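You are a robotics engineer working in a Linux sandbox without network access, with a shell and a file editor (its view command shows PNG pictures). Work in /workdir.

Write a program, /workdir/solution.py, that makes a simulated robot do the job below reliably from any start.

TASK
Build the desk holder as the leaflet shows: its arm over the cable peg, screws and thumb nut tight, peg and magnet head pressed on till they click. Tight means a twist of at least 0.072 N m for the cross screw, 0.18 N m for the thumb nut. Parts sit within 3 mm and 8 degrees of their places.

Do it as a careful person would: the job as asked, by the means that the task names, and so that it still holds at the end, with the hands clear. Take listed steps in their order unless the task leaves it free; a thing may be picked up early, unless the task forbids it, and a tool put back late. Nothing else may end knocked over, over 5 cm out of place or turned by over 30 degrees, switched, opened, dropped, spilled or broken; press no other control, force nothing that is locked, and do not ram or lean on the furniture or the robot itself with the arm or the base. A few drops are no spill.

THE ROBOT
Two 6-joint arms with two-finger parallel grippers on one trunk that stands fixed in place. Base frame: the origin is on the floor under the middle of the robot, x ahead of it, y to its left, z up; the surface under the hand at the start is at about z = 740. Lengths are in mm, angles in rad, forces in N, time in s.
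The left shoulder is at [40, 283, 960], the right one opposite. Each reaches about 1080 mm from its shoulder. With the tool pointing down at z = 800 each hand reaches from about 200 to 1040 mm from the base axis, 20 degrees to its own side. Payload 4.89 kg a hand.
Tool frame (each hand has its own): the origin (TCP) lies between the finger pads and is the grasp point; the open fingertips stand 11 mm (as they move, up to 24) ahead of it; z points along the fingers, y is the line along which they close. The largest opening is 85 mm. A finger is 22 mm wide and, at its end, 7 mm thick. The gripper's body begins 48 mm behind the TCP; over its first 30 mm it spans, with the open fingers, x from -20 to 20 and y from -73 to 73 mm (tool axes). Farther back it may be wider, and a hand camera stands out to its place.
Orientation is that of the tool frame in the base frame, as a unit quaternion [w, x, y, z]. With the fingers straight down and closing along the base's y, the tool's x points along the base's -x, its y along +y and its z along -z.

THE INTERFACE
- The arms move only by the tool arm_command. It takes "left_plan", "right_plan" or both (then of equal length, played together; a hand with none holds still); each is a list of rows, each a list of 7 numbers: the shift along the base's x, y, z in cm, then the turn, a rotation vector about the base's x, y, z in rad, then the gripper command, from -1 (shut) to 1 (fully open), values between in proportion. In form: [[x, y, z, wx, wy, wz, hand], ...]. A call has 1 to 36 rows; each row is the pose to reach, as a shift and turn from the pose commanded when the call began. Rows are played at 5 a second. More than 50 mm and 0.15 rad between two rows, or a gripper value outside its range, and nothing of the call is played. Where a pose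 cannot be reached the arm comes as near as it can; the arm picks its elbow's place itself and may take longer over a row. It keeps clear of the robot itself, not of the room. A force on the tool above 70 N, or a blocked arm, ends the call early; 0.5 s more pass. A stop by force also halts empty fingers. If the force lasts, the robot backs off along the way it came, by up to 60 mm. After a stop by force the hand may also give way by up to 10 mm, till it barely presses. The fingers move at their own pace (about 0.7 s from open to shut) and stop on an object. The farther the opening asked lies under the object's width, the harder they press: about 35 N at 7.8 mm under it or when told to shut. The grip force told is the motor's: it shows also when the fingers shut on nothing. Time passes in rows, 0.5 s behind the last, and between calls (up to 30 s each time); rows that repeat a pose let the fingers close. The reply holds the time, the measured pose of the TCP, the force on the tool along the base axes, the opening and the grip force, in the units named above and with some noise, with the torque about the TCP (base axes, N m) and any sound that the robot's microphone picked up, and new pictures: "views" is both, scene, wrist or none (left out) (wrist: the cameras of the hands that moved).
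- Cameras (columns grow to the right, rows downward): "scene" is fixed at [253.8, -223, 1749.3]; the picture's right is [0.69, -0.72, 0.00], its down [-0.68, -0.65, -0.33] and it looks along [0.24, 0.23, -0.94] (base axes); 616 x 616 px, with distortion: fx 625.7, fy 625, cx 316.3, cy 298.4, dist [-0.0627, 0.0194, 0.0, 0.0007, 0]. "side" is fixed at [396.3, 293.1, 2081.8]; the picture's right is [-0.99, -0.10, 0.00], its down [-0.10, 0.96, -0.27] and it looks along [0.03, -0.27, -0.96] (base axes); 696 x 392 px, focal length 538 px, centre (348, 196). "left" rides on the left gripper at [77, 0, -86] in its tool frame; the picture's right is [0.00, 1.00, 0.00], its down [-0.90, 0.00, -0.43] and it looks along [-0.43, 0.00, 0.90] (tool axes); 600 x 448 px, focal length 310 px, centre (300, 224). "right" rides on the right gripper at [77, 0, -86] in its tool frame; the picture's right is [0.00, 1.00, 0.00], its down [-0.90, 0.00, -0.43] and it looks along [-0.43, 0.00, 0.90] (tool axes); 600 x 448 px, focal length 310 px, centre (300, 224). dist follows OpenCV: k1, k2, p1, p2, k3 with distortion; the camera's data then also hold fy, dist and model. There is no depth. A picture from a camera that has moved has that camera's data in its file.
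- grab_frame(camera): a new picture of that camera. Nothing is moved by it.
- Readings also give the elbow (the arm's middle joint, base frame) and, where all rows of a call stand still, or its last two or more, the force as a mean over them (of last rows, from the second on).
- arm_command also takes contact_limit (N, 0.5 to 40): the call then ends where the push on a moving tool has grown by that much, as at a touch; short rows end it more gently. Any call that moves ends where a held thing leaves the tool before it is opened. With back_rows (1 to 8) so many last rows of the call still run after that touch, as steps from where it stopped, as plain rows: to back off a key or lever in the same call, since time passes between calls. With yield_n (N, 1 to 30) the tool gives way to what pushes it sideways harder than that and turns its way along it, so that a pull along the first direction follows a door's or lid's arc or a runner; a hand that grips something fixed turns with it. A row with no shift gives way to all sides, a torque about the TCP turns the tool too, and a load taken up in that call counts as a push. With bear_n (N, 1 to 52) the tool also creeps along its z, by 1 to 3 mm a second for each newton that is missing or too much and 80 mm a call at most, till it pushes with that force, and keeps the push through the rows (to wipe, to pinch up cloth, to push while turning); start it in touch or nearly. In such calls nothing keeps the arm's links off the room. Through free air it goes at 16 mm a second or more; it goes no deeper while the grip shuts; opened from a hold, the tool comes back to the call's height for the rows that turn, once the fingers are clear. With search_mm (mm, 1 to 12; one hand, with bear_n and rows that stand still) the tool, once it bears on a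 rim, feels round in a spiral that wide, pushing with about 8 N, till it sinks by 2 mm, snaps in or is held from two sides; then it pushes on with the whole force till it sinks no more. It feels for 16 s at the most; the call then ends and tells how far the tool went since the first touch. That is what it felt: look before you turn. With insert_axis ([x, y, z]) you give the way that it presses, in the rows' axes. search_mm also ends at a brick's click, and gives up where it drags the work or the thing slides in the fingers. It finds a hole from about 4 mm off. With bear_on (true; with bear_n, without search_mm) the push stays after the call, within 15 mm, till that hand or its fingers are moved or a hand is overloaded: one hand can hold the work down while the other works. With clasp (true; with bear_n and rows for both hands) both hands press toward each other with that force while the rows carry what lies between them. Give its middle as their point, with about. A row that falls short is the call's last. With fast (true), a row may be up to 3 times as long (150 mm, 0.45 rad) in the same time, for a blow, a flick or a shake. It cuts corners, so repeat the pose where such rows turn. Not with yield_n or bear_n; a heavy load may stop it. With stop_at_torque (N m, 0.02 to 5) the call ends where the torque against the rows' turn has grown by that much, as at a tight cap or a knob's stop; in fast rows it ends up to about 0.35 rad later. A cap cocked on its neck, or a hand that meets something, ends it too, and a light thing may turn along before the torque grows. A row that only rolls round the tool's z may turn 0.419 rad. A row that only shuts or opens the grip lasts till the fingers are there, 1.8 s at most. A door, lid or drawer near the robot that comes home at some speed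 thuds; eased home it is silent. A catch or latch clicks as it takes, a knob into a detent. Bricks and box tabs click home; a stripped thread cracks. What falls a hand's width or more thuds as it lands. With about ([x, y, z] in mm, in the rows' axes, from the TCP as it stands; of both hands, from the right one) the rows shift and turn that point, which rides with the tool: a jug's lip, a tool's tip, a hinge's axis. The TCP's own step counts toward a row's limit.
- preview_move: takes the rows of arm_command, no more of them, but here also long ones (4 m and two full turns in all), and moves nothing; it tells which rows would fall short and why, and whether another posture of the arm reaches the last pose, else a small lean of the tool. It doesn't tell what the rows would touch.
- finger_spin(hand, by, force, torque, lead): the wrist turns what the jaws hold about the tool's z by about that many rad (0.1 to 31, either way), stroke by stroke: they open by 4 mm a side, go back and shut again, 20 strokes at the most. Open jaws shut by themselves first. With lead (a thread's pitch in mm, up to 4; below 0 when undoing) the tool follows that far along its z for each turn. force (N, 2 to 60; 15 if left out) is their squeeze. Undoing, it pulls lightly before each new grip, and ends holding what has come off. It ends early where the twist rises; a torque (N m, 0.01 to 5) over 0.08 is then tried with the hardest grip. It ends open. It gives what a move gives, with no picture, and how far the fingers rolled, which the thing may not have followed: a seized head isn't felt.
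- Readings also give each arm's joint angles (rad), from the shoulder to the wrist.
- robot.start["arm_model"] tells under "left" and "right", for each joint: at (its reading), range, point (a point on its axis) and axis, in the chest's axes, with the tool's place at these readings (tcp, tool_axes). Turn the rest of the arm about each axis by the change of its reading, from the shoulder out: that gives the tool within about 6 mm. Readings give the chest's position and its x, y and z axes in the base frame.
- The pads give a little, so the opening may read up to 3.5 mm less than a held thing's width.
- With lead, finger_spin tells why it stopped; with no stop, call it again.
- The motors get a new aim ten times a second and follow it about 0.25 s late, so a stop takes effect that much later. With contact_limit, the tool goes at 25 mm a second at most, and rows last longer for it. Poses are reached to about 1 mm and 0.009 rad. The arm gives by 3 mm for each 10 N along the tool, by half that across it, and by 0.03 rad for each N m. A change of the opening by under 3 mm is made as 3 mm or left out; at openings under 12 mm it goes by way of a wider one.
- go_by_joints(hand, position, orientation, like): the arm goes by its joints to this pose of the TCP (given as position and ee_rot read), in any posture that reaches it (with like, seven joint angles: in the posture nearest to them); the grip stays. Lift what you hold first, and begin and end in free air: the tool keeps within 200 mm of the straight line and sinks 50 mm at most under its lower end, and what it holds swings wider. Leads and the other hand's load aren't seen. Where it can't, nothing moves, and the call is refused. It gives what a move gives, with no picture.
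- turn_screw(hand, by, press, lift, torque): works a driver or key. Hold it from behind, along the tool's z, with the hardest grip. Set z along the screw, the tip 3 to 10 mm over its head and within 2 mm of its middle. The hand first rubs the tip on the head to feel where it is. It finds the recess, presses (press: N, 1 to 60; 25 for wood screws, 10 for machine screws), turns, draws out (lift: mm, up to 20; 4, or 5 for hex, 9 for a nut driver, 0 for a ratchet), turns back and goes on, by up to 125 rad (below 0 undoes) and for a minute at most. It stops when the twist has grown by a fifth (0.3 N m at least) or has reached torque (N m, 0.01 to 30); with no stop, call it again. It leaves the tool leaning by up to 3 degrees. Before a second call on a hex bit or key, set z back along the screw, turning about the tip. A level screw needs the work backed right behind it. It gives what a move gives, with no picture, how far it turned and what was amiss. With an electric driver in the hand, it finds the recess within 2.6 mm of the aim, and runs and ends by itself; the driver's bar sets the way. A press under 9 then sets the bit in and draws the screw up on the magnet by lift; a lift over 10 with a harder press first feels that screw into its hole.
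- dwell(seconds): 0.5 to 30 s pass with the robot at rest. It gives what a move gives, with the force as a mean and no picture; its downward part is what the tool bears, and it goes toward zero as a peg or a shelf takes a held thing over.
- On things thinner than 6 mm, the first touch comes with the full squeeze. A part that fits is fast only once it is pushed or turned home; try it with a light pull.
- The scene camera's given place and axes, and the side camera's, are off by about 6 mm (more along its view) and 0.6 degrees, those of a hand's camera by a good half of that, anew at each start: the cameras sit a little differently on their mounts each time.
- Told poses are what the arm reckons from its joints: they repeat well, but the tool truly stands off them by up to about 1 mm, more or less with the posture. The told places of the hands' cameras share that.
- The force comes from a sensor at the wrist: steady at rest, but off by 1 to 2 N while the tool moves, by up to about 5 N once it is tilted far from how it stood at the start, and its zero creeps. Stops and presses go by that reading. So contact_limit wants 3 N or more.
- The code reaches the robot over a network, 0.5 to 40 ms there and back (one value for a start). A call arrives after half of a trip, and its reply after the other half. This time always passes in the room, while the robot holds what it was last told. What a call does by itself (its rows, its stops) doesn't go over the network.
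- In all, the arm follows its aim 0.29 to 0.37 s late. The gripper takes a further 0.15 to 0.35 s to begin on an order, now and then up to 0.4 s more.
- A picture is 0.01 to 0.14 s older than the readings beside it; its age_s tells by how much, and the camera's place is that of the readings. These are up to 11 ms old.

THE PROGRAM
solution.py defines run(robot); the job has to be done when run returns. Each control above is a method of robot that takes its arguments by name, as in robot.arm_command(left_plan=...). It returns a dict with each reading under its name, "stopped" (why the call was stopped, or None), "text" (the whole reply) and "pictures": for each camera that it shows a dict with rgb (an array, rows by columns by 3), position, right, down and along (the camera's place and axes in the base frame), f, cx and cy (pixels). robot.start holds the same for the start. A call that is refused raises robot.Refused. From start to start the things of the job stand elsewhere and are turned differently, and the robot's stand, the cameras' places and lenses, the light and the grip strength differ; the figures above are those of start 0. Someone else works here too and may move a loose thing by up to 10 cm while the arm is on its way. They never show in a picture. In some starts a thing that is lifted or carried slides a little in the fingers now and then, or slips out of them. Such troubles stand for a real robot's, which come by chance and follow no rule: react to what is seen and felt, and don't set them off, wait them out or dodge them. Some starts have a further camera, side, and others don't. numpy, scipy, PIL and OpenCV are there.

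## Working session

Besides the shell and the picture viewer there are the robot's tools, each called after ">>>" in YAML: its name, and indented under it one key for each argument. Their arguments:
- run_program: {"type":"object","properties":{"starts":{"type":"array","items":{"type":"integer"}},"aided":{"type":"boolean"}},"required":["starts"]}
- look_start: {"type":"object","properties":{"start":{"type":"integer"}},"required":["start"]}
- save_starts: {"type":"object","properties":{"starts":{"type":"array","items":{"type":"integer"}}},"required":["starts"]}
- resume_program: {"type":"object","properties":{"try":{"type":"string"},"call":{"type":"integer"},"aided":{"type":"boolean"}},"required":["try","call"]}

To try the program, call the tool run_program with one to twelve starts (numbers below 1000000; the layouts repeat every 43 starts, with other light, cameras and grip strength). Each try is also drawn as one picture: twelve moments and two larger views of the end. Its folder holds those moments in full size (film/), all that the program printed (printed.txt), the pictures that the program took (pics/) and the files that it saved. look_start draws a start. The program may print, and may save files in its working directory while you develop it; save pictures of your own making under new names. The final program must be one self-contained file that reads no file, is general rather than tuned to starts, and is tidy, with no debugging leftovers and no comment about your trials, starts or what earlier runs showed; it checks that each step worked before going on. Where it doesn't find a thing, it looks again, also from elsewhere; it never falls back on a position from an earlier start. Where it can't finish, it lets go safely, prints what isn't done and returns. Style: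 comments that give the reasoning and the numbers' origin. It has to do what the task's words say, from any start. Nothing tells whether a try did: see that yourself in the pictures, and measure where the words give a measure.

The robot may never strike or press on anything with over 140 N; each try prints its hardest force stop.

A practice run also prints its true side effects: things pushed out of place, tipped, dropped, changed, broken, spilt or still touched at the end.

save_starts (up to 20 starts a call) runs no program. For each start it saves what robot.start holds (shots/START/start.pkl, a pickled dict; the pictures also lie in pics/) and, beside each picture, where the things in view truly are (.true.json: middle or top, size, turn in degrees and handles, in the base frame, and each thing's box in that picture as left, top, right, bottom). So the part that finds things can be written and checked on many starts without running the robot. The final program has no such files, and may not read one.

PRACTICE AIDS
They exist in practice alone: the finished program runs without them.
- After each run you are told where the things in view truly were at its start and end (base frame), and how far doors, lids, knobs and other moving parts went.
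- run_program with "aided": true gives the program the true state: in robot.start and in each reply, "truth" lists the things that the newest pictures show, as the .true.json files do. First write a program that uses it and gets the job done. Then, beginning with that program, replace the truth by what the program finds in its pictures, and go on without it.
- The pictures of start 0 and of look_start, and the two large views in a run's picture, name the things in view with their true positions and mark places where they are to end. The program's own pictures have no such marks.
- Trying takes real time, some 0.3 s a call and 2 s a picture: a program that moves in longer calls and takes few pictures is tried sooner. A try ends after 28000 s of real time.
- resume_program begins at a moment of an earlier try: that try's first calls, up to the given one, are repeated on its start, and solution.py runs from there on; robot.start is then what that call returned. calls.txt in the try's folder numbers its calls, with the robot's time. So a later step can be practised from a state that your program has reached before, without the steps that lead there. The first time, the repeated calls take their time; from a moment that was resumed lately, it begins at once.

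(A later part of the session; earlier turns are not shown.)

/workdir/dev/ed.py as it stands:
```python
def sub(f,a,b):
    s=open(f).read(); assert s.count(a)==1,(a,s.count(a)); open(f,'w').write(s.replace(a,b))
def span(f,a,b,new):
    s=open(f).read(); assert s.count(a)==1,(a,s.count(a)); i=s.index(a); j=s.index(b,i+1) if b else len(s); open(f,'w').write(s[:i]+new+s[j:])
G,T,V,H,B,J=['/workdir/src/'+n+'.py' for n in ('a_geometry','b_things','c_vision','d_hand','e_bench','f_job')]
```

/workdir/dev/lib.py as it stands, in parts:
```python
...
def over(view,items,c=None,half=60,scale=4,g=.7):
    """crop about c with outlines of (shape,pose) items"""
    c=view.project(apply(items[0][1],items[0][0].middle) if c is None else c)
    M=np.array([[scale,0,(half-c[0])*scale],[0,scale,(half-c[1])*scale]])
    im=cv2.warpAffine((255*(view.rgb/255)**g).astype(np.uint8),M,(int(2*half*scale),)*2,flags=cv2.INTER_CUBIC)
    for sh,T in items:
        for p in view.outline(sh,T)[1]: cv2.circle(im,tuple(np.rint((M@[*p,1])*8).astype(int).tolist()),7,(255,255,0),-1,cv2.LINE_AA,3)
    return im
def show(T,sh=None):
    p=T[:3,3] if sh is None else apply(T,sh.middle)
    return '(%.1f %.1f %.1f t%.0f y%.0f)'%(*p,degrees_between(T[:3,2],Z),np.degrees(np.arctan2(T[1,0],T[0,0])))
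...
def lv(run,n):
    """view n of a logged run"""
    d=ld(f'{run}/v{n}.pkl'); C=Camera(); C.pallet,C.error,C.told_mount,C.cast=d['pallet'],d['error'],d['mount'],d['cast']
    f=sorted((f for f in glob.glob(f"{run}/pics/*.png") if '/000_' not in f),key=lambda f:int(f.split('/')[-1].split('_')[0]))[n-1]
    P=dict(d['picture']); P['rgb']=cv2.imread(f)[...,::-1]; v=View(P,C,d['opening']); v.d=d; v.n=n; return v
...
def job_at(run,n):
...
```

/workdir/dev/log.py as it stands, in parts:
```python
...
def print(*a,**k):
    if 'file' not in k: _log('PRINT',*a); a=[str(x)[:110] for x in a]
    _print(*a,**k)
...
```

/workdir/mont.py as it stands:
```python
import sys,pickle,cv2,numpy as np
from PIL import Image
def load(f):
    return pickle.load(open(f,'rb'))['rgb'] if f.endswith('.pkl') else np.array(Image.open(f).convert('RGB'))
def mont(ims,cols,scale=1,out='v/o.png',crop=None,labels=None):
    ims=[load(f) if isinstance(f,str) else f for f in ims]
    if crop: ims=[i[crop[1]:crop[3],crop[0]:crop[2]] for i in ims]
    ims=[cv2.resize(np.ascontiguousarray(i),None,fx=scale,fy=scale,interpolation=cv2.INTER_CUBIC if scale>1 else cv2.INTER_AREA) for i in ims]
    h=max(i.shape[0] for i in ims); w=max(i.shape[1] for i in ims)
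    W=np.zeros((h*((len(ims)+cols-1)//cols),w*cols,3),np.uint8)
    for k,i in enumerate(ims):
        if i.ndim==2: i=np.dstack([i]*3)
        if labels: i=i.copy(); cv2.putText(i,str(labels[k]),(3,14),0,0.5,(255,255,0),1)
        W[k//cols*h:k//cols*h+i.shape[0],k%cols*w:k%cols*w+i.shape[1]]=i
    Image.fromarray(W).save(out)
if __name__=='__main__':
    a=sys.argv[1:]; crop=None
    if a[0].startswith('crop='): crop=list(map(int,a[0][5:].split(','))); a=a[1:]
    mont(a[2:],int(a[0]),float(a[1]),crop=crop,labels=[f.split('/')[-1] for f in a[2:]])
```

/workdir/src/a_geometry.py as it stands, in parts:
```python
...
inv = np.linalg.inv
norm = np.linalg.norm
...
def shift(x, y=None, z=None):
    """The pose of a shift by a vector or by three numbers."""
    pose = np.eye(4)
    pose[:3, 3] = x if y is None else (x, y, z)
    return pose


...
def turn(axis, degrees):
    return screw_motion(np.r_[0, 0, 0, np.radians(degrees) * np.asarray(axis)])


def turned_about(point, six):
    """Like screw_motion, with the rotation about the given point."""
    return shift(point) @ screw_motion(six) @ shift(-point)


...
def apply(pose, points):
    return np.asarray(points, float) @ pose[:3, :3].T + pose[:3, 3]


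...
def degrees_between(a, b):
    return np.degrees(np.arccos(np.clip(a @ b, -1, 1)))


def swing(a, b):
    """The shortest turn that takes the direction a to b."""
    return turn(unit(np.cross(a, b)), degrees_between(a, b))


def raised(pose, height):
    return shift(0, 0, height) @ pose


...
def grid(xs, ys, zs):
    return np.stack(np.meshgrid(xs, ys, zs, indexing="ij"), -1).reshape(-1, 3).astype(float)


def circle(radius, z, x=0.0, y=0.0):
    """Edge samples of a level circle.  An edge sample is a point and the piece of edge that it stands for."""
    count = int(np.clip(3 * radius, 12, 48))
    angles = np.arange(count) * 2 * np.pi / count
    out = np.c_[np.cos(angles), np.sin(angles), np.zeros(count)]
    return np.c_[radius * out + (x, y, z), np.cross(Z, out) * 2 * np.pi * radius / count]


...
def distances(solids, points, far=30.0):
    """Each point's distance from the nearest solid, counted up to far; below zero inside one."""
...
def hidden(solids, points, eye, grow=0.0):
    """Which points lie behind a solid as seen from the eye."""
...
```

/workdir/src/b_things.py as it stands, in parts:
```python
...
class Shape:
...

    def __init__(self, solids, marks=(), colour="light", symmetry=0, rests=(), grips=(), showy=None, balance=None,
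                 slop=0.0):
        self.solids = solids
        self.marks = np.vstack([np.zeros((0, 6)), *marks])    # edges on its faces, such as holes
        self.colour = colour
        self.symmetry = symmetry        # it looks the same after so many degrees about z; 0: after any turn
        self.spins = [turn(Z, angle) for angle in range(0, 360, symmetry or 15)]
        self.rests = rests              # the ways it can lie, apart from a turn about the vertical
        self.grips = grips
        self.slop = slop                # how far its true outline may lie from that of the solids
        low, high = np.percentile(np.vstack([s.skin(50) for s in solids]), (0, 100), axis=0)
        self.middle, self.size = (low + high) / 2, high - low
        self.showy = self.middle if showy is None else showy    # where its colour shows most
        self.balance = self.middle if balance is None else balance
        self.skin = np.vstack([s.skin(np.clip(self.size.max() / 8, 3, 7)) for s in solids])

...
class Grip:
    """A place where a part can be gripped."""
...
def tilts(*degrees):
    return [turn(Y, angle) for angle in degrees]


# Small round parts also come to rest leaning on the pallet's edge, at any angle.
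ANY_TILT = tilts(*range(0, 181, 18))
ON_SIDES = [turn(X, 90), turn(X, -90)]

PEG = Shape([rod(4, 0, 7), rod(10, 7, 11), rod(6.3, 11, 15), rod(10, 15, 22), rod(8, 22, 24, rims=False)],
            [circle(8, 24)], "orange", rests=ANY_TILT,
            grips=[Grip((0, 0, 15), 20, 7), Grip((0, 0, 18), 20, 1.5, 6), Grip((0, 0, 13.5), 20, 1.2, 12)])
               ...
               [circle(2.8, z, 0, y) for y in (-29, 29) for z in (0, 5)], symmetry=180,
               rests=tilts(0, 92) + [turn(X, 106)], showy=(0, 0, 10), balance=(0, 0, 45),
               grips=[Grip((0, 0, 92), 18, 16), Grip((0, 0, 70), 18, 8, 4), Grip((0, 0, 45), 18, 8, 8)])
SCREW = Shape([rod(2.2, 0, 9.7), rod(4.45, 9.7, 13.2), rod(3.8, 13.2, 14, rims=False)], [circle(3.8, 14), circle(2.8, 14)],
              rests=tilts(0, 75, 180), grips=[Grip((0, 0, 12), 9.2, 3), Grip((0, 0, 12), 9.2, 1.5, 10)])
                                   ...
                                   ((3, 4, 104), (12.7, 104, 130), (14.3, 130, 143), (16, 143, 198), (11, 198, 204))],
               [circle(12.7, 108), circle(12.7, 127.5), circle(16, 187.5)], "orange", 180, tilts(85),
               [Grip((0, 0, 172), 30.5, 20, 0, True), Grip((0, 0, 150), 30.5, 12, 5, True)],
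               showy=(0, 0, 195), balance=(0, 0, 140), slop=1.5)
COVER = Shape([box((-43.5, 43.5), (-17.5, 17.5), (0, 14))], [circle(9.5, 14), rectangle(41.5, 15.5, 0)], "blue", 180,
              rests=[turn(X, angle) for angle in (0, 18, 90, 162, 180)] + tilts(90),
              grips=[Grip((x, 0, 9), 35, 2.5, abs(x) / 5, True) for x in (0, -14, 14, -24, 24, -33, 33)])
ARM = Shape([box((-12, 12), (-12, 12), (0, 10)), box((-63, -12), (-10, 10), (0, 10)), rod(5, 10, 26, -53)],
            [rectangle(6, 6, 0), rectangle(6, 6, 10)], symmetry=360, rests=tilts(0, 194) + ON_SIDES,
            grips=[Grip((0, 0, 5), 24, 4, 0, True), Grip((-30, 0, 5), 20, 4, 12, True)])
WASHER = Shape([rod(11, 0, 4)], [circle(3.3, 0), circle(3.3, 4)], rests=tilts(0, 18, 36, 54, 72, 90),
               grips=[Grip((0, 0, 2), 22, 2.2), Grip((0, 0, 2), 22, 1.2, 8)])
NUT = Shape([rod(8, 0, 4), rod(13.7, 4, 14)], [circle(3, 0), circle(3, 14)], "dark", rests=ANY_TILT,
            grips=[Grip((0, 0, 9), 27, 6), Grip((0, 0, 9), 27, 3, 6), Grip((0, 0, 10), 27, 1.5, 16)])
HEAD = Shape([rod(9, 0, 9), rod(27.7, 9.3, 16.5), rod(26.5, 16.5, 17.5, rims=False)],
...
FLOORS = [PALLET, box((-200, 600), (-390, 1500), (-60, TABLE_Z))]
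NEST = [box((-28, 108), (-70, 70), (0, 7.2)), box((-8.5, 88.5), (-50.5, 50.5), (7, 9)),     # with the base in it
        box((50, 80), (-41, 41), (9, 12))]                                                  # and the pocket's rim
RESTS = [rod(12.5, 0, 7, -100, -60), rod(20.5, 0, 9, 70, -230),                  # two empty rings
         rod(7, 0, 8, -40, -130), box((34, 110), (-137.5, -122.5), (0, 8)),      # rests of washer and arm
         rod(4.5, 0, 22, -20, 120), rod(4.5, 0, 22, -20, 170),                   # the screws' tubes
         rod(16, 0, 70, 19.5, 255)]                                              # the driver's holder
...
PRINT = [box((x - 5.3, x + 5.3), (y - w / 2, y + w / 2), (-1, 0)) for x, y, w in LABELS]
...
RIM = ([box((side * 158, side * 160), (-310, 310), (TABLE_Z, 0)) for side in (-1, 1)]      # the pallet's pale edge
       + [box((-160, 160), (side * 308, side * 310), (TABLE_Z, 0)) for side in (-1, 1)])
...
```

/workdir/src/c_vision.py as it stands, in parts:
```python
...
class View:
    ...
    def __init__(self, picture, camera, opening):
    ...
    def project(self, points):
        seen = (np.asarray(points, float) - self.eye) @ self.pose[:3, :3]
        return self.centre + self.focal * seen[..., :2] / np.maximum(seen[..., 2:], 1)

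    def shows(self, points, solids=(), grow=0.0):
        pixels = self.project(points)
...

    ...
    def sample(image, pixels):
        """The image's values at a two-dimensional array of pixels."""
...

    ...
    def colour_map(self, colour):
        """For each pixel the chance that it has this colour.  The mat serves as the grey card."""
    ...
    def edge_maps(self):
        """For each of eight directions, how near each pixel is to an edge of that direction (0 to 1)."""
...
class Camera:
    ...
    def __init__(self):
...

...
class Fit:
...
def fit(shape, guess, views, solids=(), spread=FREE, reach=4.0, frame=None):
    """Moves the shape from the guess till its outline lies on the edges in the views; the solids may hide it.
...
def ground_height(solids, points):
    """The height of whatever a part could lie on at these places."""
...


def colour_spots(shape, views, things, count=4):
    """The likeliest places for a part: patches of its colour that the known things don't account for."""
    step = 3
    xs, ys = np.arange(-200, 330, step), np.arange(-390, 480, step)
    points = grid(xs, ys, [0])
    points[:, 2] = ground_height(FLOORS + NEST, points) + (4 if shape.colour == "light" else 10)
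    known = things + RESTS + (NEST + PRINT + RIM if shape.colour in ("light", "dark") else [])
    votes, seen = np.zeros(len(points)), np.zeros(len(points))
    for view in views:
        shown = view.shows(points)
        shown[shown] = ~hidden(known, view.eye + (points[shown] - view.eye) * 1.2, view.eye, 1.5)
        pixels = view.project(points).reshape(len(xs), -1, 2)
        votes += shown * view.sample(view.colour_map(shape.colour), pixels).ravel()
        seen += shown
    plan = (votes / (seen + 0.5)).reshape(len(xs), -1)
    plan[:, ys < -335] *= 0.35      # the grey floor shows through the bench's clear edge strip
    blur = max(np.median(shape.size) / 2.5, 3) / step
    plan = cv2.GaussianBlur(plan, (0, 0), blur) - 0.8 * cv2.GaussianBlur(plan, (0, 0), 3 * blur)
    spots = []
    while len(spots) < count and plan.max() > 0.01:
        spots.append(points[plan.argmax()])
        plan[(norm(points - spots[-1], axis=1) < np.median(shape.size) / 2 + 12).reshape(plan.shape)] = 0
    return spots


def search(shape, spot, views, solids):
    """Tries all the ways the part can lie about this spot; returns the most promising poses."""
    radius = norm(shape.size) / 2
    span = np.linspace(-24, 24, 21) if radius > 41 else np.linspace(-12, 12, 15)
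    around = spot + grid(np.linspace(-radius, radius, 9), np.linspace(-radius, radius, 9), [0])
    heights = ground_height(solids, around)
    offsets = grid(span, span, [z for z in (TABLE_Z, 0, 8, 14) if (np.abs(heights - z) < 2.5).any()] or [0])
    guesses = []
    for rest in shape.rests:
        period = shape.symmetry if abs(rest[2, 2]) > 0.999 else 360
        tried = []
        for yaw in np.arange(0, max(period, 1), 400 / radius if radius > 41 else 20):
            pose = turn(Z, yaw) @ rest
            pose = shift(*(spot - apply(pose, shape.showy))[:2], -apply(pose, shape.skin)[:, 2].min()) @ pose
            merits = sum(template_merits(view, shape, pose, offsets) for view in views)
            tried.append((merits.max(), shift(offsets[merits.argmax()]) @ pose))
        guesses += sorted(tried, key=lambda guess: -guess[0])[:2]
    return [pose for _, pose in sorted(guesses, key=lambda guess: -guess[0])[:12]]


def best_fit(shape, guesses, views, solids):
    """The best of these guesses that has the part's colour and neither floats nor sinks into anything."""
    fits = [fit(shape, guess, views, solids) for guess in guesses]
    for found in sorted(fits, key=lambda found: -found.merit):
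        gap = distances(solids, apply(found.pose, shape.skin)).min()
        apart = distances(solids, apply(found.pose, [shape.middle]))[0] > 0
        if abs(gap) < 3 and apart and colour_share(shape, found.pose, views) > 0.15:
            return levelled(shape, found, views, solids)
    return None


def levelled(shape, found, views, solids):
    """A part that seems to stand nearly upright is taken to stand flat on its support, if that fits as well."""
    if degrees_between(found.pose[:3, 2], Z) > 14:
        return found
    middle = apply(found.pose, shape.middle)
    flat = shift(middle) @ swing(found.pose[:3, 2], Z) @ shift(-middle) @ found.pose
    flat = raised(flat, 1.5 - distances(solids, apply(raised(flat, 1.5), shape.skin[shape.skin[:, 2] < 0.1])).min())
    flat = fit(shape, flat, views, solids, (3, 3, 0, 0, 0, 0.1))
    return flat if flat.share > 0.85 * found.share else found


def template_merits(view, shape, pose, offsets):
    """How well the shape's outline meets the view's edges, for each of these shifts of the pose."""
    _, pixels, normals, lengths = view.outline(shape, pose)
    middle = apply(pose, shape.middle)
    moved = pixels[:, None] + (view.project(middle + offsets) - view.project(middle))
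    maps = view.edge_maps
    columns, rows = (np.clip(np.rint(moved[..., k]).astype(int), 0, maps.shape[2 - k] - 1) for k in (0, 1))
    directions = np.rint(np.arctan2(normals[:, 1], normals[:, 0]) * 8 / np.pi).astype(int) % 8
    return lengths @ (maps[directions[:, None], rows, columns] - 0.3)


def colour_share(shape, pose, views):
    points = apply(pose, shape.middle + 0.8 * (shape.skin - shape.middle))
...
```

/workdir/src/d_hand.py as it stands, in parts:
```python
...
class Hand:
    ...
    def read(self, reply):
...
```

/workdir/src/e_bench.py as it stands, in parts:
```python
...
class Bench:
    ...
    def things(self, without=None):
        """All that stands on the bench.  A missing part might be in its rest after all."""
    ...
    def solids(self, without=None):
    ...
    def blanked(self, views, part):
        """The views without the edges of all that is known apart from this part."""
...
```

```bash
cd /workdir && cat > /tmp/e.py <<'E'
exec(open('/workdir/dev/ed.py').read())
span(V,'def colour_spots','def search','''def likely_spots(shape, views, things, count):
    """The likeliest places for a part: patches of its colour that the known things don't account for.

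    On the nest, which is grey like most of the parts, edges count instead; the views are to be blanked.
    """
    step = 3
    xs, ys = np.arange(-200, 330, step), np.arange(-390, 480, step)
    points = grid(xs, ys, [0])
    ground = ground_height(FLOORS + NEST, points)
    points[:, 2] = ground + (4 if shape.colour == "light" else 10)
    is_grey = shape.colour in ("light", "dark")
    votes, seen = np.zeros(len(points)), np.zeros(len(points))
    for view in views:
        shown, beyond = view.shows(points), view.eye + (points - view.eye) * 1.2
        shown[shown] = ~hidden(things + RESTS + (PRINT + RIM) * is_grey, beyond[shown], view.eye, 1.5)
        colour, edges = (view.sample(image, view.project(points).reshape(len(xs), -1, 2)).ravel()
                         for image in (view.colour_map(shape.colour), view.edge_maps.max(0) ** 4))
        votes += shown * np.where(hidden(NEST * is_grey, beyond, view.eye, 1.5), edges, colour)
        seen += shown
    plan = (votes / (seen + 0.5)).reshape(len(xs), -1)
    plan[:, ys < -335] *= 0.35      # the grey floor shows through the bench's clear edge strip
    blur = max(np.median(shape.size) / 2.5, 3) / step
    plan = cv2.GaussianBlur(plan, (0, 0), blur) - 0.8 * cv2.GaussianBlur(plan, (0, 0), 3 * blur)
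    spots = []
    while len(spots) < count and plan.max() > 0.01:
        spots.append(points[plan.argmax()])
        plan[(norm(points - spots[-1], axis=1) < np.median(shape.size) / 2 + 12).reshape(plan.shape)] = 0
    return spots


''')
E
python3 /tmp/e.py; cat > dev/finds.py <<'E'
exec(open('/workdir/dev/lib.py').read())
CASES=[('019_start14',(49,50),2),('019_start14',(51,52),2),('019_start14',(63,64),2),('019_start14',(65,66),2),('019_start14',(53,54,55,56),2),('019_start14',(73,74),2),
('019_start15',(35,36),2),('019_start15',(37,38),2),('019_start15',(64,65),2),('019_start15',(76,77),2),('019_start15',(39,40,41,42),2),
('019_start12',(28,29),1),('019_start12',(30,31,32,33),1),('019_start13',(32,33,34,35),1),('019_start13',(36,37),1),('019_start13',(42,43),1),('019_start13',(17,18,19,20),0),('019_start14',(23,24,25,26),0),('019_start15',(15,16),0)]
def case(r,ns,i):
    j,v=job_at('runs/'+r,ns[-1]); vs=[lv('runs/'+r,n) for n in ns]; p=j.parts[i]
    T=[apply(inv(v.camera.pallet),t['centre']) for w in vs for t in w.d['truth'] if t['name'].endswith(p.name)]
    T=[t for t in T if i!=2 or t[1]<160]
    return j,vs,p,T[0] if T else None
E
cat > /tmp/t2.py <<'E'
exec(open('/workdir/dev/finds.py').read())
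for c in CASES:
    j,vs,p,T=case(*c); t=time.time()
    b=j.blanked(vs,p); sp=likely_spots(p.shape,b,j.things(p),6)
    print(c,T.round(),'|',' '.join('%s(%d %d)'%('*'*int(norm((s-T)[:2])<12+norm(p.shape.size)/3),*s[:2]) for s in sp),'%.1f'%(time.time()-t))
E
python3 /tmp/t2.py
```

```text
('019_start14', (49, 50), 2) [43. 63. 10.] | (88 -309) (148 -309) (133 -306) (118 -309) (103 -306) *(43 63) 0.3
('019_start14', (51, 52), 2) [43. 63. 10.] | (-155 -306) (-23 -309) *(43 66) (-122 -309) (4 -306) (-188 -330) 0.3
('019_start14', (63, 64), 2) [42. 63. 10.] | *(40 63) (-194 -15) (-191 -330) (-194 33) (-194 57) (-194 -300) 0.3
('019_start14', (65, 66), 2) [42. 63. 10.] | (-200 9) (-200 -87) (-200 -60) (-200 -18) (-200 -156) (-200 -114) 0.3
('019_start14', (53, 54, 55, 56), 2) [43. 63. 10.] | (-200 -159) (-200 -204) (-200 -186) *(43 60) (-200 -315) (-200 6) 0.5
('019_start14', (73, 74), 2) [43. 63. 10.] | (283 -330) (217 -186) (268 -294) (241 -237) (208 -168) (199 -150) 0.3
('019_start15', (35, 36), 2) [42. 64. 10.] | (-89 -306) (148 -309) (88 -309) (124 -306) (259 -330) (103 -306) 0.3
('019_start15', (37, 38), 2) [42. 64. 10.] | (-188 -285) (-20 -306) (-185 -330) (-155 -306) (226 -330) *(43 66) 0.3
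('019_start15', (64, 65), 2) [42. 64. 11.] | (-200 -45) (-200 -90) (-200 -72) (-200 -216) (-200 -117) (-200 -144) 0.3
('019_start15', (76, 77), 2) [42. 64. 10.] | *(40 60) *(46 81) (250 -231) (232 -219) (268 -243) (295 -261) 0.3
('019_start15', (39, 40, 41, 42), 2) [42. 64. 10.] | (-200 -189) (-200 -207) (-200 -153) (-200 -321) (-200 -243) (-200 -264) 0.5
('019_start12', (28, 29), 1) [-17.  14.  71.] | (-2 -390) (112 -390) (49 -390) (163 -390) (328 -390) (-50 -375) 0.3
('019_start12', (30, 31, 32, 33), 1) [-17.  14.  71.] | (-32 -390) (226 -390) (19 -390) (-83 -390) (-200 -390) (175 -390) 0.6
('019_start13', (32, 33, 34, 35), 1) [-99.   3.  10.] | *(-62 9) (10 -390) (61 -390) (112 -390) (-41 -390) (163 -390) 0.5
('019_start13', (36, 37), 1) [-99.   3.  10.] | (-200 -390) *(-77 3) (19 -390) (-152 -375) (-200 -339) *(-128 -3) 0.3
('019_start13', (42, 43), 1) [-99.   3.  11.] | *(-71 15) (292 -390) *(-122 9) (244 -375) (328 -354) (-26 36) 0.3
('019_start13', (17, 18, 19, 20), 0) [136.  22.  10.] | *(136 21) *(148 6) (49 324) 0.5
('019_start14', (23, 24, 25, 26), 0) [ -79. -267.   10.] | *(-77 -264) (16 333) *(-92 -276) 0.5
('019_start15', (15, 16), 0) [ 68. -89.  13.] | *(73 -90) (85 -105) *(58 -78) 0.3
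```

```bash
cd /workdir && cat dev/mont.py 2>/dev/null || cat mont.py; cat > /tmp/t3.py <<'E'
exec(open('/workdir/dev/finds.py').read())
_g=cv2.GaussianBlur; P=[]
ims=[]
for k in (0,3,4,5,6,8,11,12):
    j,vs,p,T=case(*CASES[k]); b=j.blanked(vs,p)
    def g(a,*x): P.append(a); return _g(a,*x)
    cv2.GaussianBlur=g; likely_spots(p.shape,b,j.things(p),6); cv2.GaussianBlur=_g
    im=cv2.cvtColor(np.uint8(255*np.clip(P[-1],0,1)**.7),cv2.COLOR_GRAY2RGB)
    cv2.circle(im,(int((T[1]+390)/3),int((T[0]+200)/3)),8,(255,0,0))
    ims.append(cv2.resize(im[::-1,::-1],None,fx=2,fy=2))
cv2.imwrite('v/o.png',np.vstack([np.hstack(ims[i:i+2]) for i in (0,2,4,6)])[...,::-1])
E
python3 /tmp/t3.py
```

```text
import sys,pickle,cv2,numpy as np
from PIL import Image
def load(f):
    return pickle.load(open(f,'rb'))['rgb'] if f.endswith('.pkl') else np.array(Image.open(f).convert('RGB'))
def mont(ims,cols,scale=1,out='v/o.png',crop=None,labels=None):
    ims=[load(f) if isinstance(f,str) else f for f in ims]
    if crop: ims=[i[crop[1]:crop[3],crop[0]:crop[2]] for i in ims]
    ims=[cv2.resize(np.ascontiguousarray(i),None,fx=scale,fy=scale,interpolation=cv2.INTER_CUBIC if scale>1 else cv2.INTER_AREA) for i in ims]
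    h=max(i.shape[0] for i in ims); w=max(i.shape[1] for i in ims)
    W=np.zeros((h*((len(ims)+cols-1)//cols),w*cols,3),np.uint8)
    for k,i in enumerate(ims):
        if i.ndim==2: i=np.dstack([i]*3)
        if labels: i=i.copy(); cv2.putText(i,str(labels[k]),(3,14),0,0.5,(255,255,0),1)
        W[k//cols*h:k//cols*h+i.shape[0],k%cols*w:k%cols*w+i.shape[1]]=i
    Image.fromarray(W).save(out)
if __name__=='__main__':
    a=sys.argv[1:]; crop=None
    if a[0].startswith('crop='): crop=list(map(int,a[0][5:].split(','))); a=a[1:]
    mont(a[2:],int(a[0]),float(a[1]),crop=crop,labels=[f.split('/')[-1] for f in a[2:]])
```

View /workdir/v/o.png

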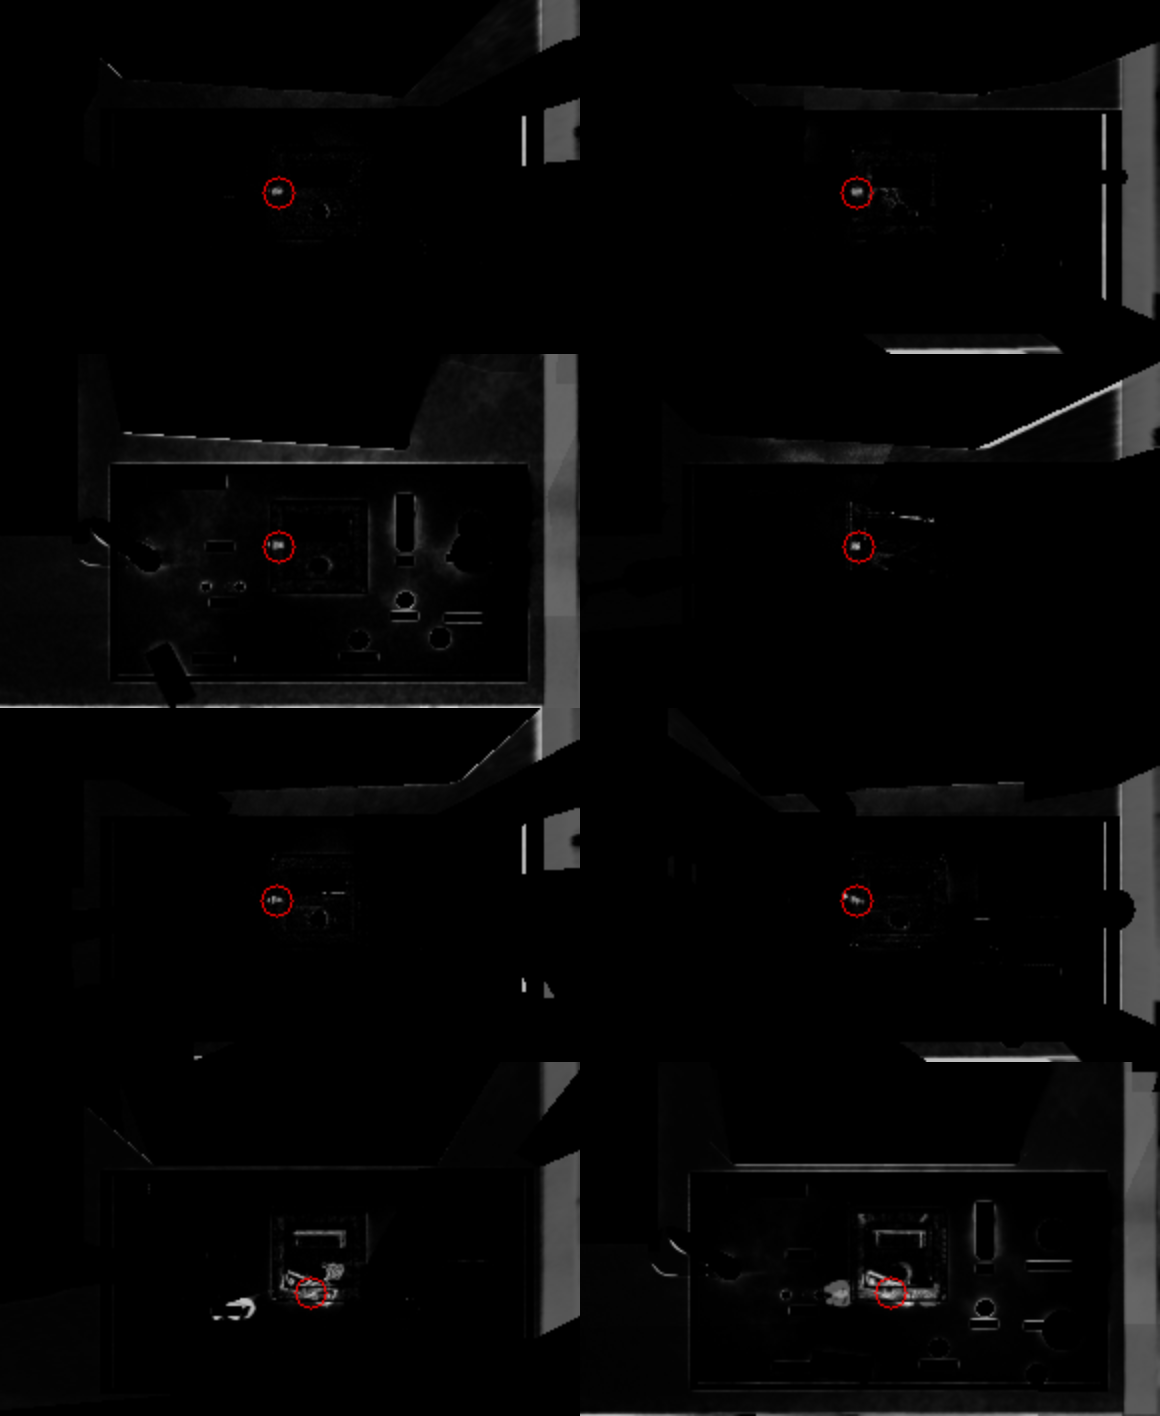

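```bash
cd /workdir && cat > /tmp/e.py <<'E'
exec(open('/workdir/dev/ed.py').read())
sub(V,'''    plan[:, ys < -335] *= 0.35      # the grey floor shows through the bench's clear edge strip
''','''    # Streaks longer than the part are edges of the bench, the pallet or the leaflet.
    half, wide = int(shape.size.max() / 2 + 15) // step, cv2.dilate(plan, np.ones((3, 3)))
    for end in circle(half, 0)[:, :2]:
        streak = cv2.polylines(np.zeros((2 * half + 1,) * 2, np.uint8), np.int32([[half - end, half + end]] + np.array(0.5)), False, 1)
        plan = np.where(cv2.morphologyEx(wide, cv2.MORPH_OPEN, streak) > 0.6 * plan, 0, plan)
''')
E
python3 /tmp/e.py; python3 /tmp/t2.py
```

```text
('019_start14', (49, 50), 2) [43. 63. 10.] | *(43 63) (229 312) (217 300) (16 -12) (190 -30) (196 90) 0.3
('019_start14', (51, 52), 2) [43. 63. 10.] | *(43 66) (43 -309) (-191 -138) (-158 -294) (154 -309) (-2 3) 0.3
('019_start14', (63, 64), 2) [42. 63. 10.] | *(40 63) (-194 60) (-194 -18) (-194 30) (-194 -123) (-155 -309) 0.3
('019_start14', (65, 66), 2) [42. 63. 10.] | *(43 63) (46 21) (190 -135) (7 -27) (34 45) (187 -117) 0.3
('019_start14', (53, 54, 55, 56), 2) [43. 63. 10.] | *(43 60) (208 240) (49 327) (199 93) (211 285) (202 141) 0.5
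('019_start14', (73, 74), 2) [43. 63. 10.] | *(40 63) (85 -9) (79 -48) (82 -27) (91 9) (187 -99) 0.3
('019_start15', (35, 36), 2) [42. 64. 10.] | (-101 -345) (-89 -306) (-86 -339) *(43 69) (-194 183) (241 -234) 0.3
('019_start15', (37, 38), 2) [42. 64. 10.] | (226 -333) (-20 -306) *(43 66) (-158 -294) (-188 -141) (-188 -207) 0.3
('019_start15', (64, 65), 2) [42. 64. 11.] | *(46 81) *(43 66) (154 -309) (-110 -309) (-5 -309) (61 -309) 0.3
('019_start15', (76, 77), 2) [42. 64. 10.] | *(40 60) *(46 81) (13 -15) (-26 -69) (-2 0) (4 15) 0.3
('019_start15', (39, 40, 41, 42), 2) [42. 64. 10.] | *(43 60) (55 333) (-56 -132) (211 6) (214 -60) (217 -129) 0.5
('019_start12', (28, 29), 1) [-17.  14.  71.] | *(-8 3) (-38 114) *(-8 54) (31 -30) *(37 27) *(-23 -45) 0.3
('019_start12', (30, 31, 32, 33), 1) [-17.  14.  71.] | *(-11 15) *(-11 66) *(-26 -33) *(34 39) *(25 -21) (-26 114) 0.6
('019_start13', (32, 33, 34, 35), 1) [-99.   3.  10.] | *(-62 9) *(-113 3) (-17 30) (-20 -21) (-59 60) *(-77 -39) 0.6
('019_start13', (36, 37), 1) [-99.   3.  10.] | *(-80 3) *(-131 -3) (-32 18) (-44 -33) *(-101 -45) *(-110 45) 0.3
('019_start13', (42, 43), 1) [-99.   3.  11.] | *(-71 15) *(-122 9) (-26 36) (-29 -15) (-68 66) *(-89 -33) 0.3
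('019_start13', (17, 18, 19, 20), 0) [136.  22.  10.] | *(136 21) *(148 6) (49 324) 0.5
('019_start14', (23, 24, 25, 26), 0) [ -79. -267.   10.] | *(-77 -264) (16 333) *(-92 -276) 0.5
('019_start15', (15, 16), 0) [ 68. -89.  13.] | *(73 -90) (85 -105) *(58 -78) 0.3
```

```bash
cd /workdir && cat > /tmp/t4.py <<'E'
exec(open('/workdir/dev/finds.py').read())
for c in CASES:
    j,vs,p,T=case(*c); t=time.time(); so=j.solids(p)
    b=j.blanked(vs,p); out=[]
    for spot in likely_spots(p.shape,b,j.things(p),5):
        idx=sorted((i for i,view in enumerate(vs) if view.shows(spot[None])[0]), key=lambda i: norm(vs[i].eye - spot))
        if not idx: continue
        sb=[b[i] for i in idx]
        f=best_fit(p.shape,search(p.shape,spot,sb[:3],so),sb,so)
        if not f: out.append('-'); continue
        g=fit(p.shape,f.pose,[vs[i] for i in idx],so,(2,2,2,.1,.1,.1)); m=apply(g.pose,p.shape.middle)
        out.append('%s(%d %d t%d) s%.2f m%d/s%.2f'%('*'*int(norm(m-T)<5),*m[:2],degrees_between(g.pose[:3,2],Z),f.share,f.merit,g.share))
    print(c[1],p.name[:3],' '.join(out),'%.0fs'%(time.time()-t))
E
python3 /tmp/t4.py
```

```text
(49, 50) scr *(42 62 t71) s0.34 m33/s0.46 (223 301 t79) s0.08 m-6/s0.21 (226 298 t73) s0.25 m2/s0.56 (24 -14 t86) s0.14 m-21/s0.15 (194 -37 t142) s0.19 m-11/s0.28 1s
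(51, 52) scr *(41 63 t74) s0.34 m31/s0.44 - - (-162 -293 t16) s0.28 m4/s0.31 - 1s
(63, 64) scr *(42 61 t96) s0.33 m21/s0.37 (-201 59 t10) s0.13 m-10/s0.16 (-203 -7 t72) s0.05 m-13/s0.16 (-202 31 t82) s0.24 m1/s0.22 - 1s
(65, 66) scr *(43 62 t82) s0.33 m24/s0.48 (58 23 t72) s0.17 m-21/s0.21 - - - 1s
(53, 54, 55, 56) scr *(42 61 t96) s0.27 m8/s0.41 (216 238 t4) s0.24 m0/s0.33 - (201 104 t170) s0.09 m-22/s0.14 - 1s
(73, 74) scr - - - - - 1s
(35, 36) scr (-112 -357 t75) s0.00 m-1/s0.00 (-81 -313 t2) s0.01 m-7/s0.13 (-99 -350 t0) s0.00 m-3/s0.01 *(42 65 t3) s0.22 m-9/s0.27 - 1s
(37, 38) scr (214 -345 t0) s0.00 m0/s0.00 (-25 -294 t179) s0.03 m-12/s0.20 *(42 61 t71) s0.29 m16/s0.32 (-166 -281 t77) s0.07 m-9/s0.08 - 1s
(64, 65) scr (42 71 t10) s0.33 m12/s0.37 (40 69 t12) s0.41 m38/s0.47 (163 -311 t6) s0.12 m-5/s0.20 (-120 -315 t74) s0.06 m-1/s0.04 (-15 -295 t3) s0.08 m-9/s0.20 1s
(76, 77) scr (38 61 t10) s0.27 m6/s0.31 (41 69 t9) s0.23 m-1/s0.31 (0 -3 t171) s0.09 m-20/s0.17 - (0 -1 t168) s0.09 m-20/s0.12 1s
(39, 40, 41, 42) scr *(41 64 t5) s0.24 m-1/s0.39 - (-44 -137 t93) s0.12 m-34/s0.25 (212 -4 t178) s0.06 m-16/s0.13 - 1s
(28, 29) col (-11 13 t0) s0.31 m92/s0.41 (-33 89 t2) s0.22 m-16/s0.21 (-6 26 t0) s0.14 m-170/s0.22 (-10 -75 t107) s0.07 m-161/s0.15 (-16 49 t106) s0.10 m-149/s0.13 8s
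(30, 31, 32, 33) col (-10 13 t1) s0.34 m209/s0.47 - (-12 41 t106) s0.17 m-127/s0.24 (7 18 t1) s0.12 m-285/s0.20 (53 -14 t85) s0.12 m-201/s0.22 12s
(32, 33, 34, 35) col (-100 9 t90) s0.55 m285/s0.57 - (-91 4 t101) s0.15 m-131/s0.21 (-94 -10 t100) s0.19 m-79/s0.25 (-105 18 t108) s0.18 m-52/s0.18 9s
(36, 37) col (-103 10 t105) s0.22 m-37/s0.28 (-119 -1 t1) s0.18 m-112/s0.21 *(-99 6 t92) s0.35 m145/s0.41 (-97 -4 t94) s0.23 m-27/s0.28 (-119 -22 t0) s0.11 m-231/s0.14 7s
(42, 43) col (-98 -2 t91) s0.50 m183/s0.56 - (-93 4 t88) s0.22 m-33/s0.29 (-95 -7 t90) s0.38 m177/s0.43 - 4s
(17, 18, 19, 20) cab *(135 21 t27) s0.45 m69/s0.46 (138 16 t57) s0.39 m48/s0.42 - 3s
(23, 24, 25, 26) cab (-76 -263 t12) s0.52 m50/s0.51 (28 340 t147) s0.18 m-12/s0.18 *(-79 -267 t54) s0.52 m49/s0.52 2s
(15, 16) cab *(69 -88 t1) s0.78 m438/s0.81 (73 -90 t40) s0.41 m138/s0.45 *(69 -88 t1) s0.78 m438/s0.81 2s
```

```bash
cd /workdir && cat > /tmp/t5.py <<'E'
exec(open('/workdir/dev/finds.py').read())
ims=[]
for r,ns in (('019_start14',(49,50,52,66,68)),('019_start15',(35,36,37,38,65))):
    j,v=job_at('runs/'+r,ns[1]); vs=[lv('runs/'+r,n) for n in ns]; p=j.parts[2]; so=j.solids(p)
    t=[t for t in v.d['truth'] if t['name'].endswith('screw') and t['tilt']>30][0]; T=apply(inv(v.camera.pallet),t['centre']); print(T,t['yaw'])
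    fs=[fit(SCREW,shift(T)@turn(Z,a)@turn(Y,75)@shift(-SCREW.middle),vs,so,(1,1,.5,.1,.1,.2)) for a in range(0,360,15)]
    f=max(fs,key=Fit.rank); print(show(f.pose,SCREW),f.share,[round(fit(SCREW,f.pose,[w],so,(.3,.3,.3,0,0,0)).share,2) for w in vs])
    c=apply(f.pose,SCREW.middle)
    ims+=[over(w,[],c,22,5) for w in vs]+[over(w,[(SCREW,f.pose)],c,22,5) for w in vs]
mont(ims,5)
E
python3 /tmp/t5.py
```

```text
[42.56 62.9  10.48] -36.0
(42.5 63.0 10.7 t73 y102) 0.4703083435349068 [np.float64(0.4), np.float64(0.46), np.float64(0.42), np.float64(0.56), np.float64(0.45)]
[41.66 64.27 10.31] -45.0
(41.7 65.1 10.5 t71 y89) 0.4631669850481605 [np.float64(0.52), np.float64(0.52), np.float64(0.38), np.float64(0.43), np.float64(0.4)]
```

View /workdir/v/o.png

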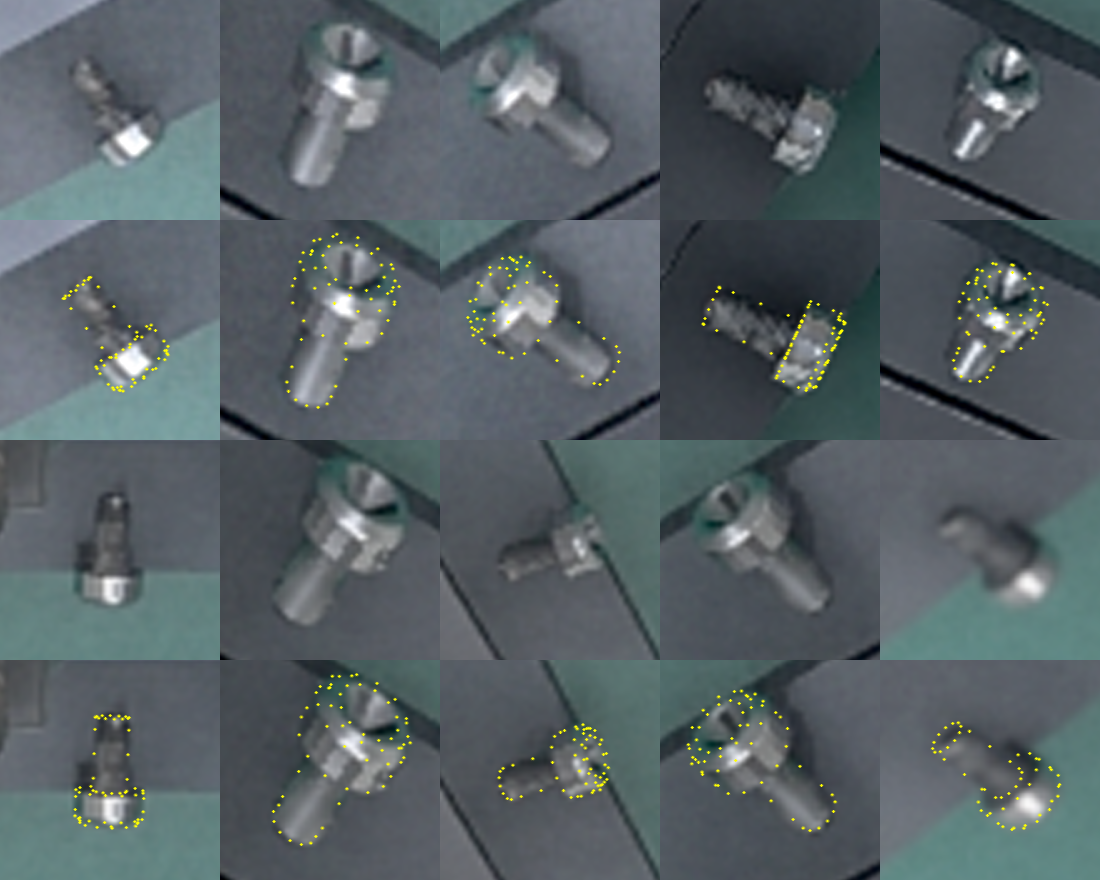

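```bash
cd /workdir && cat > /tmp/e.py <<'E'
exec(open('/workdir/dev/ed.py').read())
sub(T,'''    def __init__(self, solids, marks=(), colour="light", symmetry=0, rests=(), grips=(), showy=None, balance=None,
                 slop=0.0):''','''    def __init__(self, solids, marks=(), colour="light", symmetry=0, rests=(), leans=(), grips=(), showy=None,
                 balance=None, slop=0.0):''')
sub(T,'''        self.rests = rests              # the ways it can lie, apart from a turn about the vertical
''','''        self.rests = rests              # the ways it can lie on level ground, apart from a turn about the vertical
        self.leans = leans              # further ways in which it may lean on an edge
''')
sub(T,'''# Small round parts also come to rest leaning on the pallet's edge, at any angle.
ANY_TILT = tilts(*range(0, 181, 18))
ON_SIDES = [turn(X, 90), turn(X, -90)]
''','''def rolls(*degrees):
    return [turn(X, angle) for angle in degrees]


ASLANT = tilts(18, 36, 54, 72, 108, 126, 144, 162)
''')
sub(T,'"orange", rests=ANY_TILT,','"orange", rests=tilts(0, 90, 180), leans=ASLANT,')
sub(T,'rests=tilts(0, 92) + [turn(X, 106)], showy=(0, 0, 10), balance=(0, 0, 45),','rests=tilts(0, 92) + rolls(106), leans=tilts(8, 84, 100) + rolls(8),\n               showy=(0, 0, 10), balance=(0, 0, 45),')
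sub(T,'"orange", 180, tilts(85),\n               [Grip','"orange", 180, tilts(85), tilts(78, 92),\n               [Grip')
sub(T,'rests=[turn(X, angle) for angle in (0, 18, 90, 162, 180)] + tilts(90),','rests=rolls(0, 90, 180), leans=rolls(18, 162) + tilts(10, 90, 170),')
sub(T,'rests=tilts(0, 194) + ON_SIDES,','\n            rests=tilts(0, 194) + rolls(90, -90), leans=tilts(-12, 12, 180) + rolls(-25, 25),')
sub(T,'symmetry=360, \n','symmetry=360,\n')
sub(T,'rests=tilts(0, 18, 36, 54, 72, 90),','rests=tilts(0), leans=tilts(18, 36, 54, 72, 90),')
sub(T,'"dark", rests=ANY_TILT,\n            grips=[Grip((0, 0, 9)','"dark",\n            rests=tilts(0, 90, 180), leans=ASLANT,\n            grips=[Grip((0, 0, 9)')
sub(T,'"dark", rests=ANY_TILT,','"dark", rests=tilts(0, 90, 180), leans=ASLANT,')
sub(V,'''    guesses = []
    for rest in shape.rests:
''','''    guesses = []
    for rest in [*shape.rests, *shape.leans]:
''')
sub(V,'key=lambda guess: -guess[0])[:2]','key=lambda guess: -guess[0])[:2 if shape.leans else 8]')
span(V,'def best_fit','def template_merits','''def best_fit(shape, guesses, views, solids):
    """The best of these guesses that has the part's colour and neither floats nor sinks into anything."""
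    fits = [fit(shape, guess, views, solids) for guess in guesses]
    fits += [settled(shape, pose, views, solids) for pose in guesses + [max(fits, key=Fit.rank).pose]]
    for found in sorted(filter(None, fits), key=Fit.rank, reverse=True):
        gap = distances(solids, apply(found.pose, shape.skin)).min()
        apart = distances(solids, apply(found.pose, [shape.middle]))[0] > 0
        if abs(gap) < 3 and apart and colour_share(shape, found.pose, views) > 0.15:
            return found
    return None


def settled(shape, pose, views, solids):
    """The fit of the part lying on its support in the rest that is near this pose; None if there is no such rest."""
    ups = [pose[:3, :3] @ (rest @ spin)[2, :3] for rest in shape.rests for spin in shape.spins]
    up, middle = max(ups, key=lambda up: up[2]), apply(pose, shape.middle)
    if degrees_between(up, Z) > 14:
        return None
    pose = raised(shift(middle) @ swing(up, Z) @ shift(-middle) @ pose, 1.5)
    skin = apply(pose, shape.skin)
    feet = skin[skin[:, 2] < skin[:, 2].min() + 0.3]
    found = fit(shape, raised(pose, -distances(solids, feet).min()), views, solids, (3, 3, 0, 0, 0, 0.2))
    # With less freedom it meets fewer edges by chance, and it is the likelier pose.
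    return replace(found, merit=found.merit + 0.15 * found.share * found.length)


def jostled(shape, pose):
    """The pose and others all round it, to fit from again in case the outline has caught on the wrong edges."""
    size = norm(shape.size)
    steps = np.diag([1 + size / 40] * 3 + [0.05 + 4 / size] * 3)
    return [pose] + [turned_about(apply(pose, shape.middle), step) @ pose for step in np.vstack([steps, -steps])]


''')
E
python3 /tmp/e.py; cat > /tmp/t4.py <<'E'
exec(open('/workdir/dev/finds.py').read())
for c in CASES:
    j,vs,p,T=case(*c); t=time.time(); so=j.solids(p)
    b=j.blanked(vs,p); out=[]
    for spot in likely_spots(p.shape,b,j.things(p),5):
        idx=sorted((i for i,view in enumerate(vs) if view.shows(spot[None])[0]), key=lambda i: norm(vs[i].eye - spot))
        if not idx: continue
        sb=[b[i] for i in idx]; sf=[vs[i] for i in idx]
        gs=search(p.shape,spot,sb[:3],so)
        f=best_fit(p.shape,gs,sb,so)
        if not f or f.share<.2: out.append('-'); continue
        g=best_fit(p.shape,gs+[f.pose],sf,so)
        for k in range(2): g=g and best_fit(p.shape,jostled(p.shape,g.pose),sf,so)
        if not g: out.append('x'); continue
        m=apply(g.pose,p.shape.middle); h=fit(p.shape,g.pose,sb,so,(0,)*6)
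        out.append('%s(%d %d t%d) s%.2f/s%.2f/%.2f'%('*'*int(norm(m-T)<3),*m[:2],degrees_between(g.pose[:3,2],Z),f.share,g.share,h.share))
    print(c[1],p.name[:3],' '.join(out),'%.0fs'%(time.time()-t))
E
python3 /tmp/t4.py
```

```text
(49, 50) scr *(42 62 t75) s0.34/s0.46/0.34 (226 298 t64) s0.30/s0.68/0.09 (227 298 t64) s0.24/s0.68/0.09 (14 -17 t87) s0.24/s0.32/0.07 - 5s
(51, 52) scr *(41 63 t75) s0.34/s0.45/0.35 - - (-159 -297 t26) s0.28/s0.48/0.29 - 3s
(63, 64) scr *(41 63 t75) s0.33/s0.42/0.27 (-200 56 t75) s0.26/s0.35/0.24 - (-202 17 t91) s0.24/s0.32/0.19 - 3s
(65, 66) scr *(42 62 t75) s0.32/s0.54/0.33 - - - - 3s
(53, 54, 55, 56) scr *(42 62 t74) s0.26/s0.43/0.26 (217 237 t75) s0.24/s0.38/0.21 (43 328 t89) s0.38/s0.35/0.14 - - 7s
(73, 74) scr *(39 62 t74) s0.36/s0.53/0.38 - - - - 2s
(35, 36) scr - - - (42 63 t108) s0.25/s0.43/0.36 - 2s
(37, 38) scr - - *(41 64 t75) s0.27/s0.43/0.30 - - 2s
(64, 65) scr (45 77 t75) s0.33/s0.43/0.21 *(41 64 t75) s0.41/s0.40/0.35 - - - 3s
(76, 77) scr *(41 65 t75) s0.25/s0.46/0.27 *(41 65 t75) s0.24/s0.46/0.27 - - - 4s
(39, 40, 41, 42) scr (42 63 t59) s0.25/s0.52/0.25 (47 332 t88) s0.40/s0.39/0.21 - - - 6s
(28, 29) col *(-17 14 t5) s0.48/s0.76/0.54 (-19 43 t105) s0.23/s0.29/0.18 (23 57 t84) s0.21/s0.28/0.21 - - 25s
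(30, 31, 32, 33) col *(-17 14 t5) s0.46/s0.76/0.59 - (-15 7 t1) s0.20/s0.39/0.31 - - 39s
(32, 33, 34, 35) col (-98 -2 t92) s0.55/s0.52/0.49 - (-100 7 t91) s0.32/s0.50/0.49 (-98 -2 t92) s0.50/s0.52/0.50 - 32s
(36, 37) col - - *(-99 3 t92) s0.33/s0.49/0.37 (-98 0 t92) s0.23/s0.41/0.31 - 22s
(42, 43) col *(-99 3 t92) s0.49/s0.61/0.53 - (-95 -7 t91) s0.21/s0.45/0.37 (-95 -7 t92) s0.37/s0.45/0.37 - 16s
(17, 18, 19, 20) cab *(135 21 t26) s0.45/s0.47/0.44 (136 18 t149) s0.39/s0.48/0.38 - 5s
(23, 24, 25, 26) cab (-75 -263 t0) s0.52/s0.45/0.45 - (-79 -267 t54) s0.52/s0.52/0.52 3s
(15, 16) cab *(69 -88 t0) s0.78/s0.78/0.78 (73 -89 t41) s0.41/s0.53/0.53 *(69 -88 t0) s0.78/s0.78/0.78 6s
```

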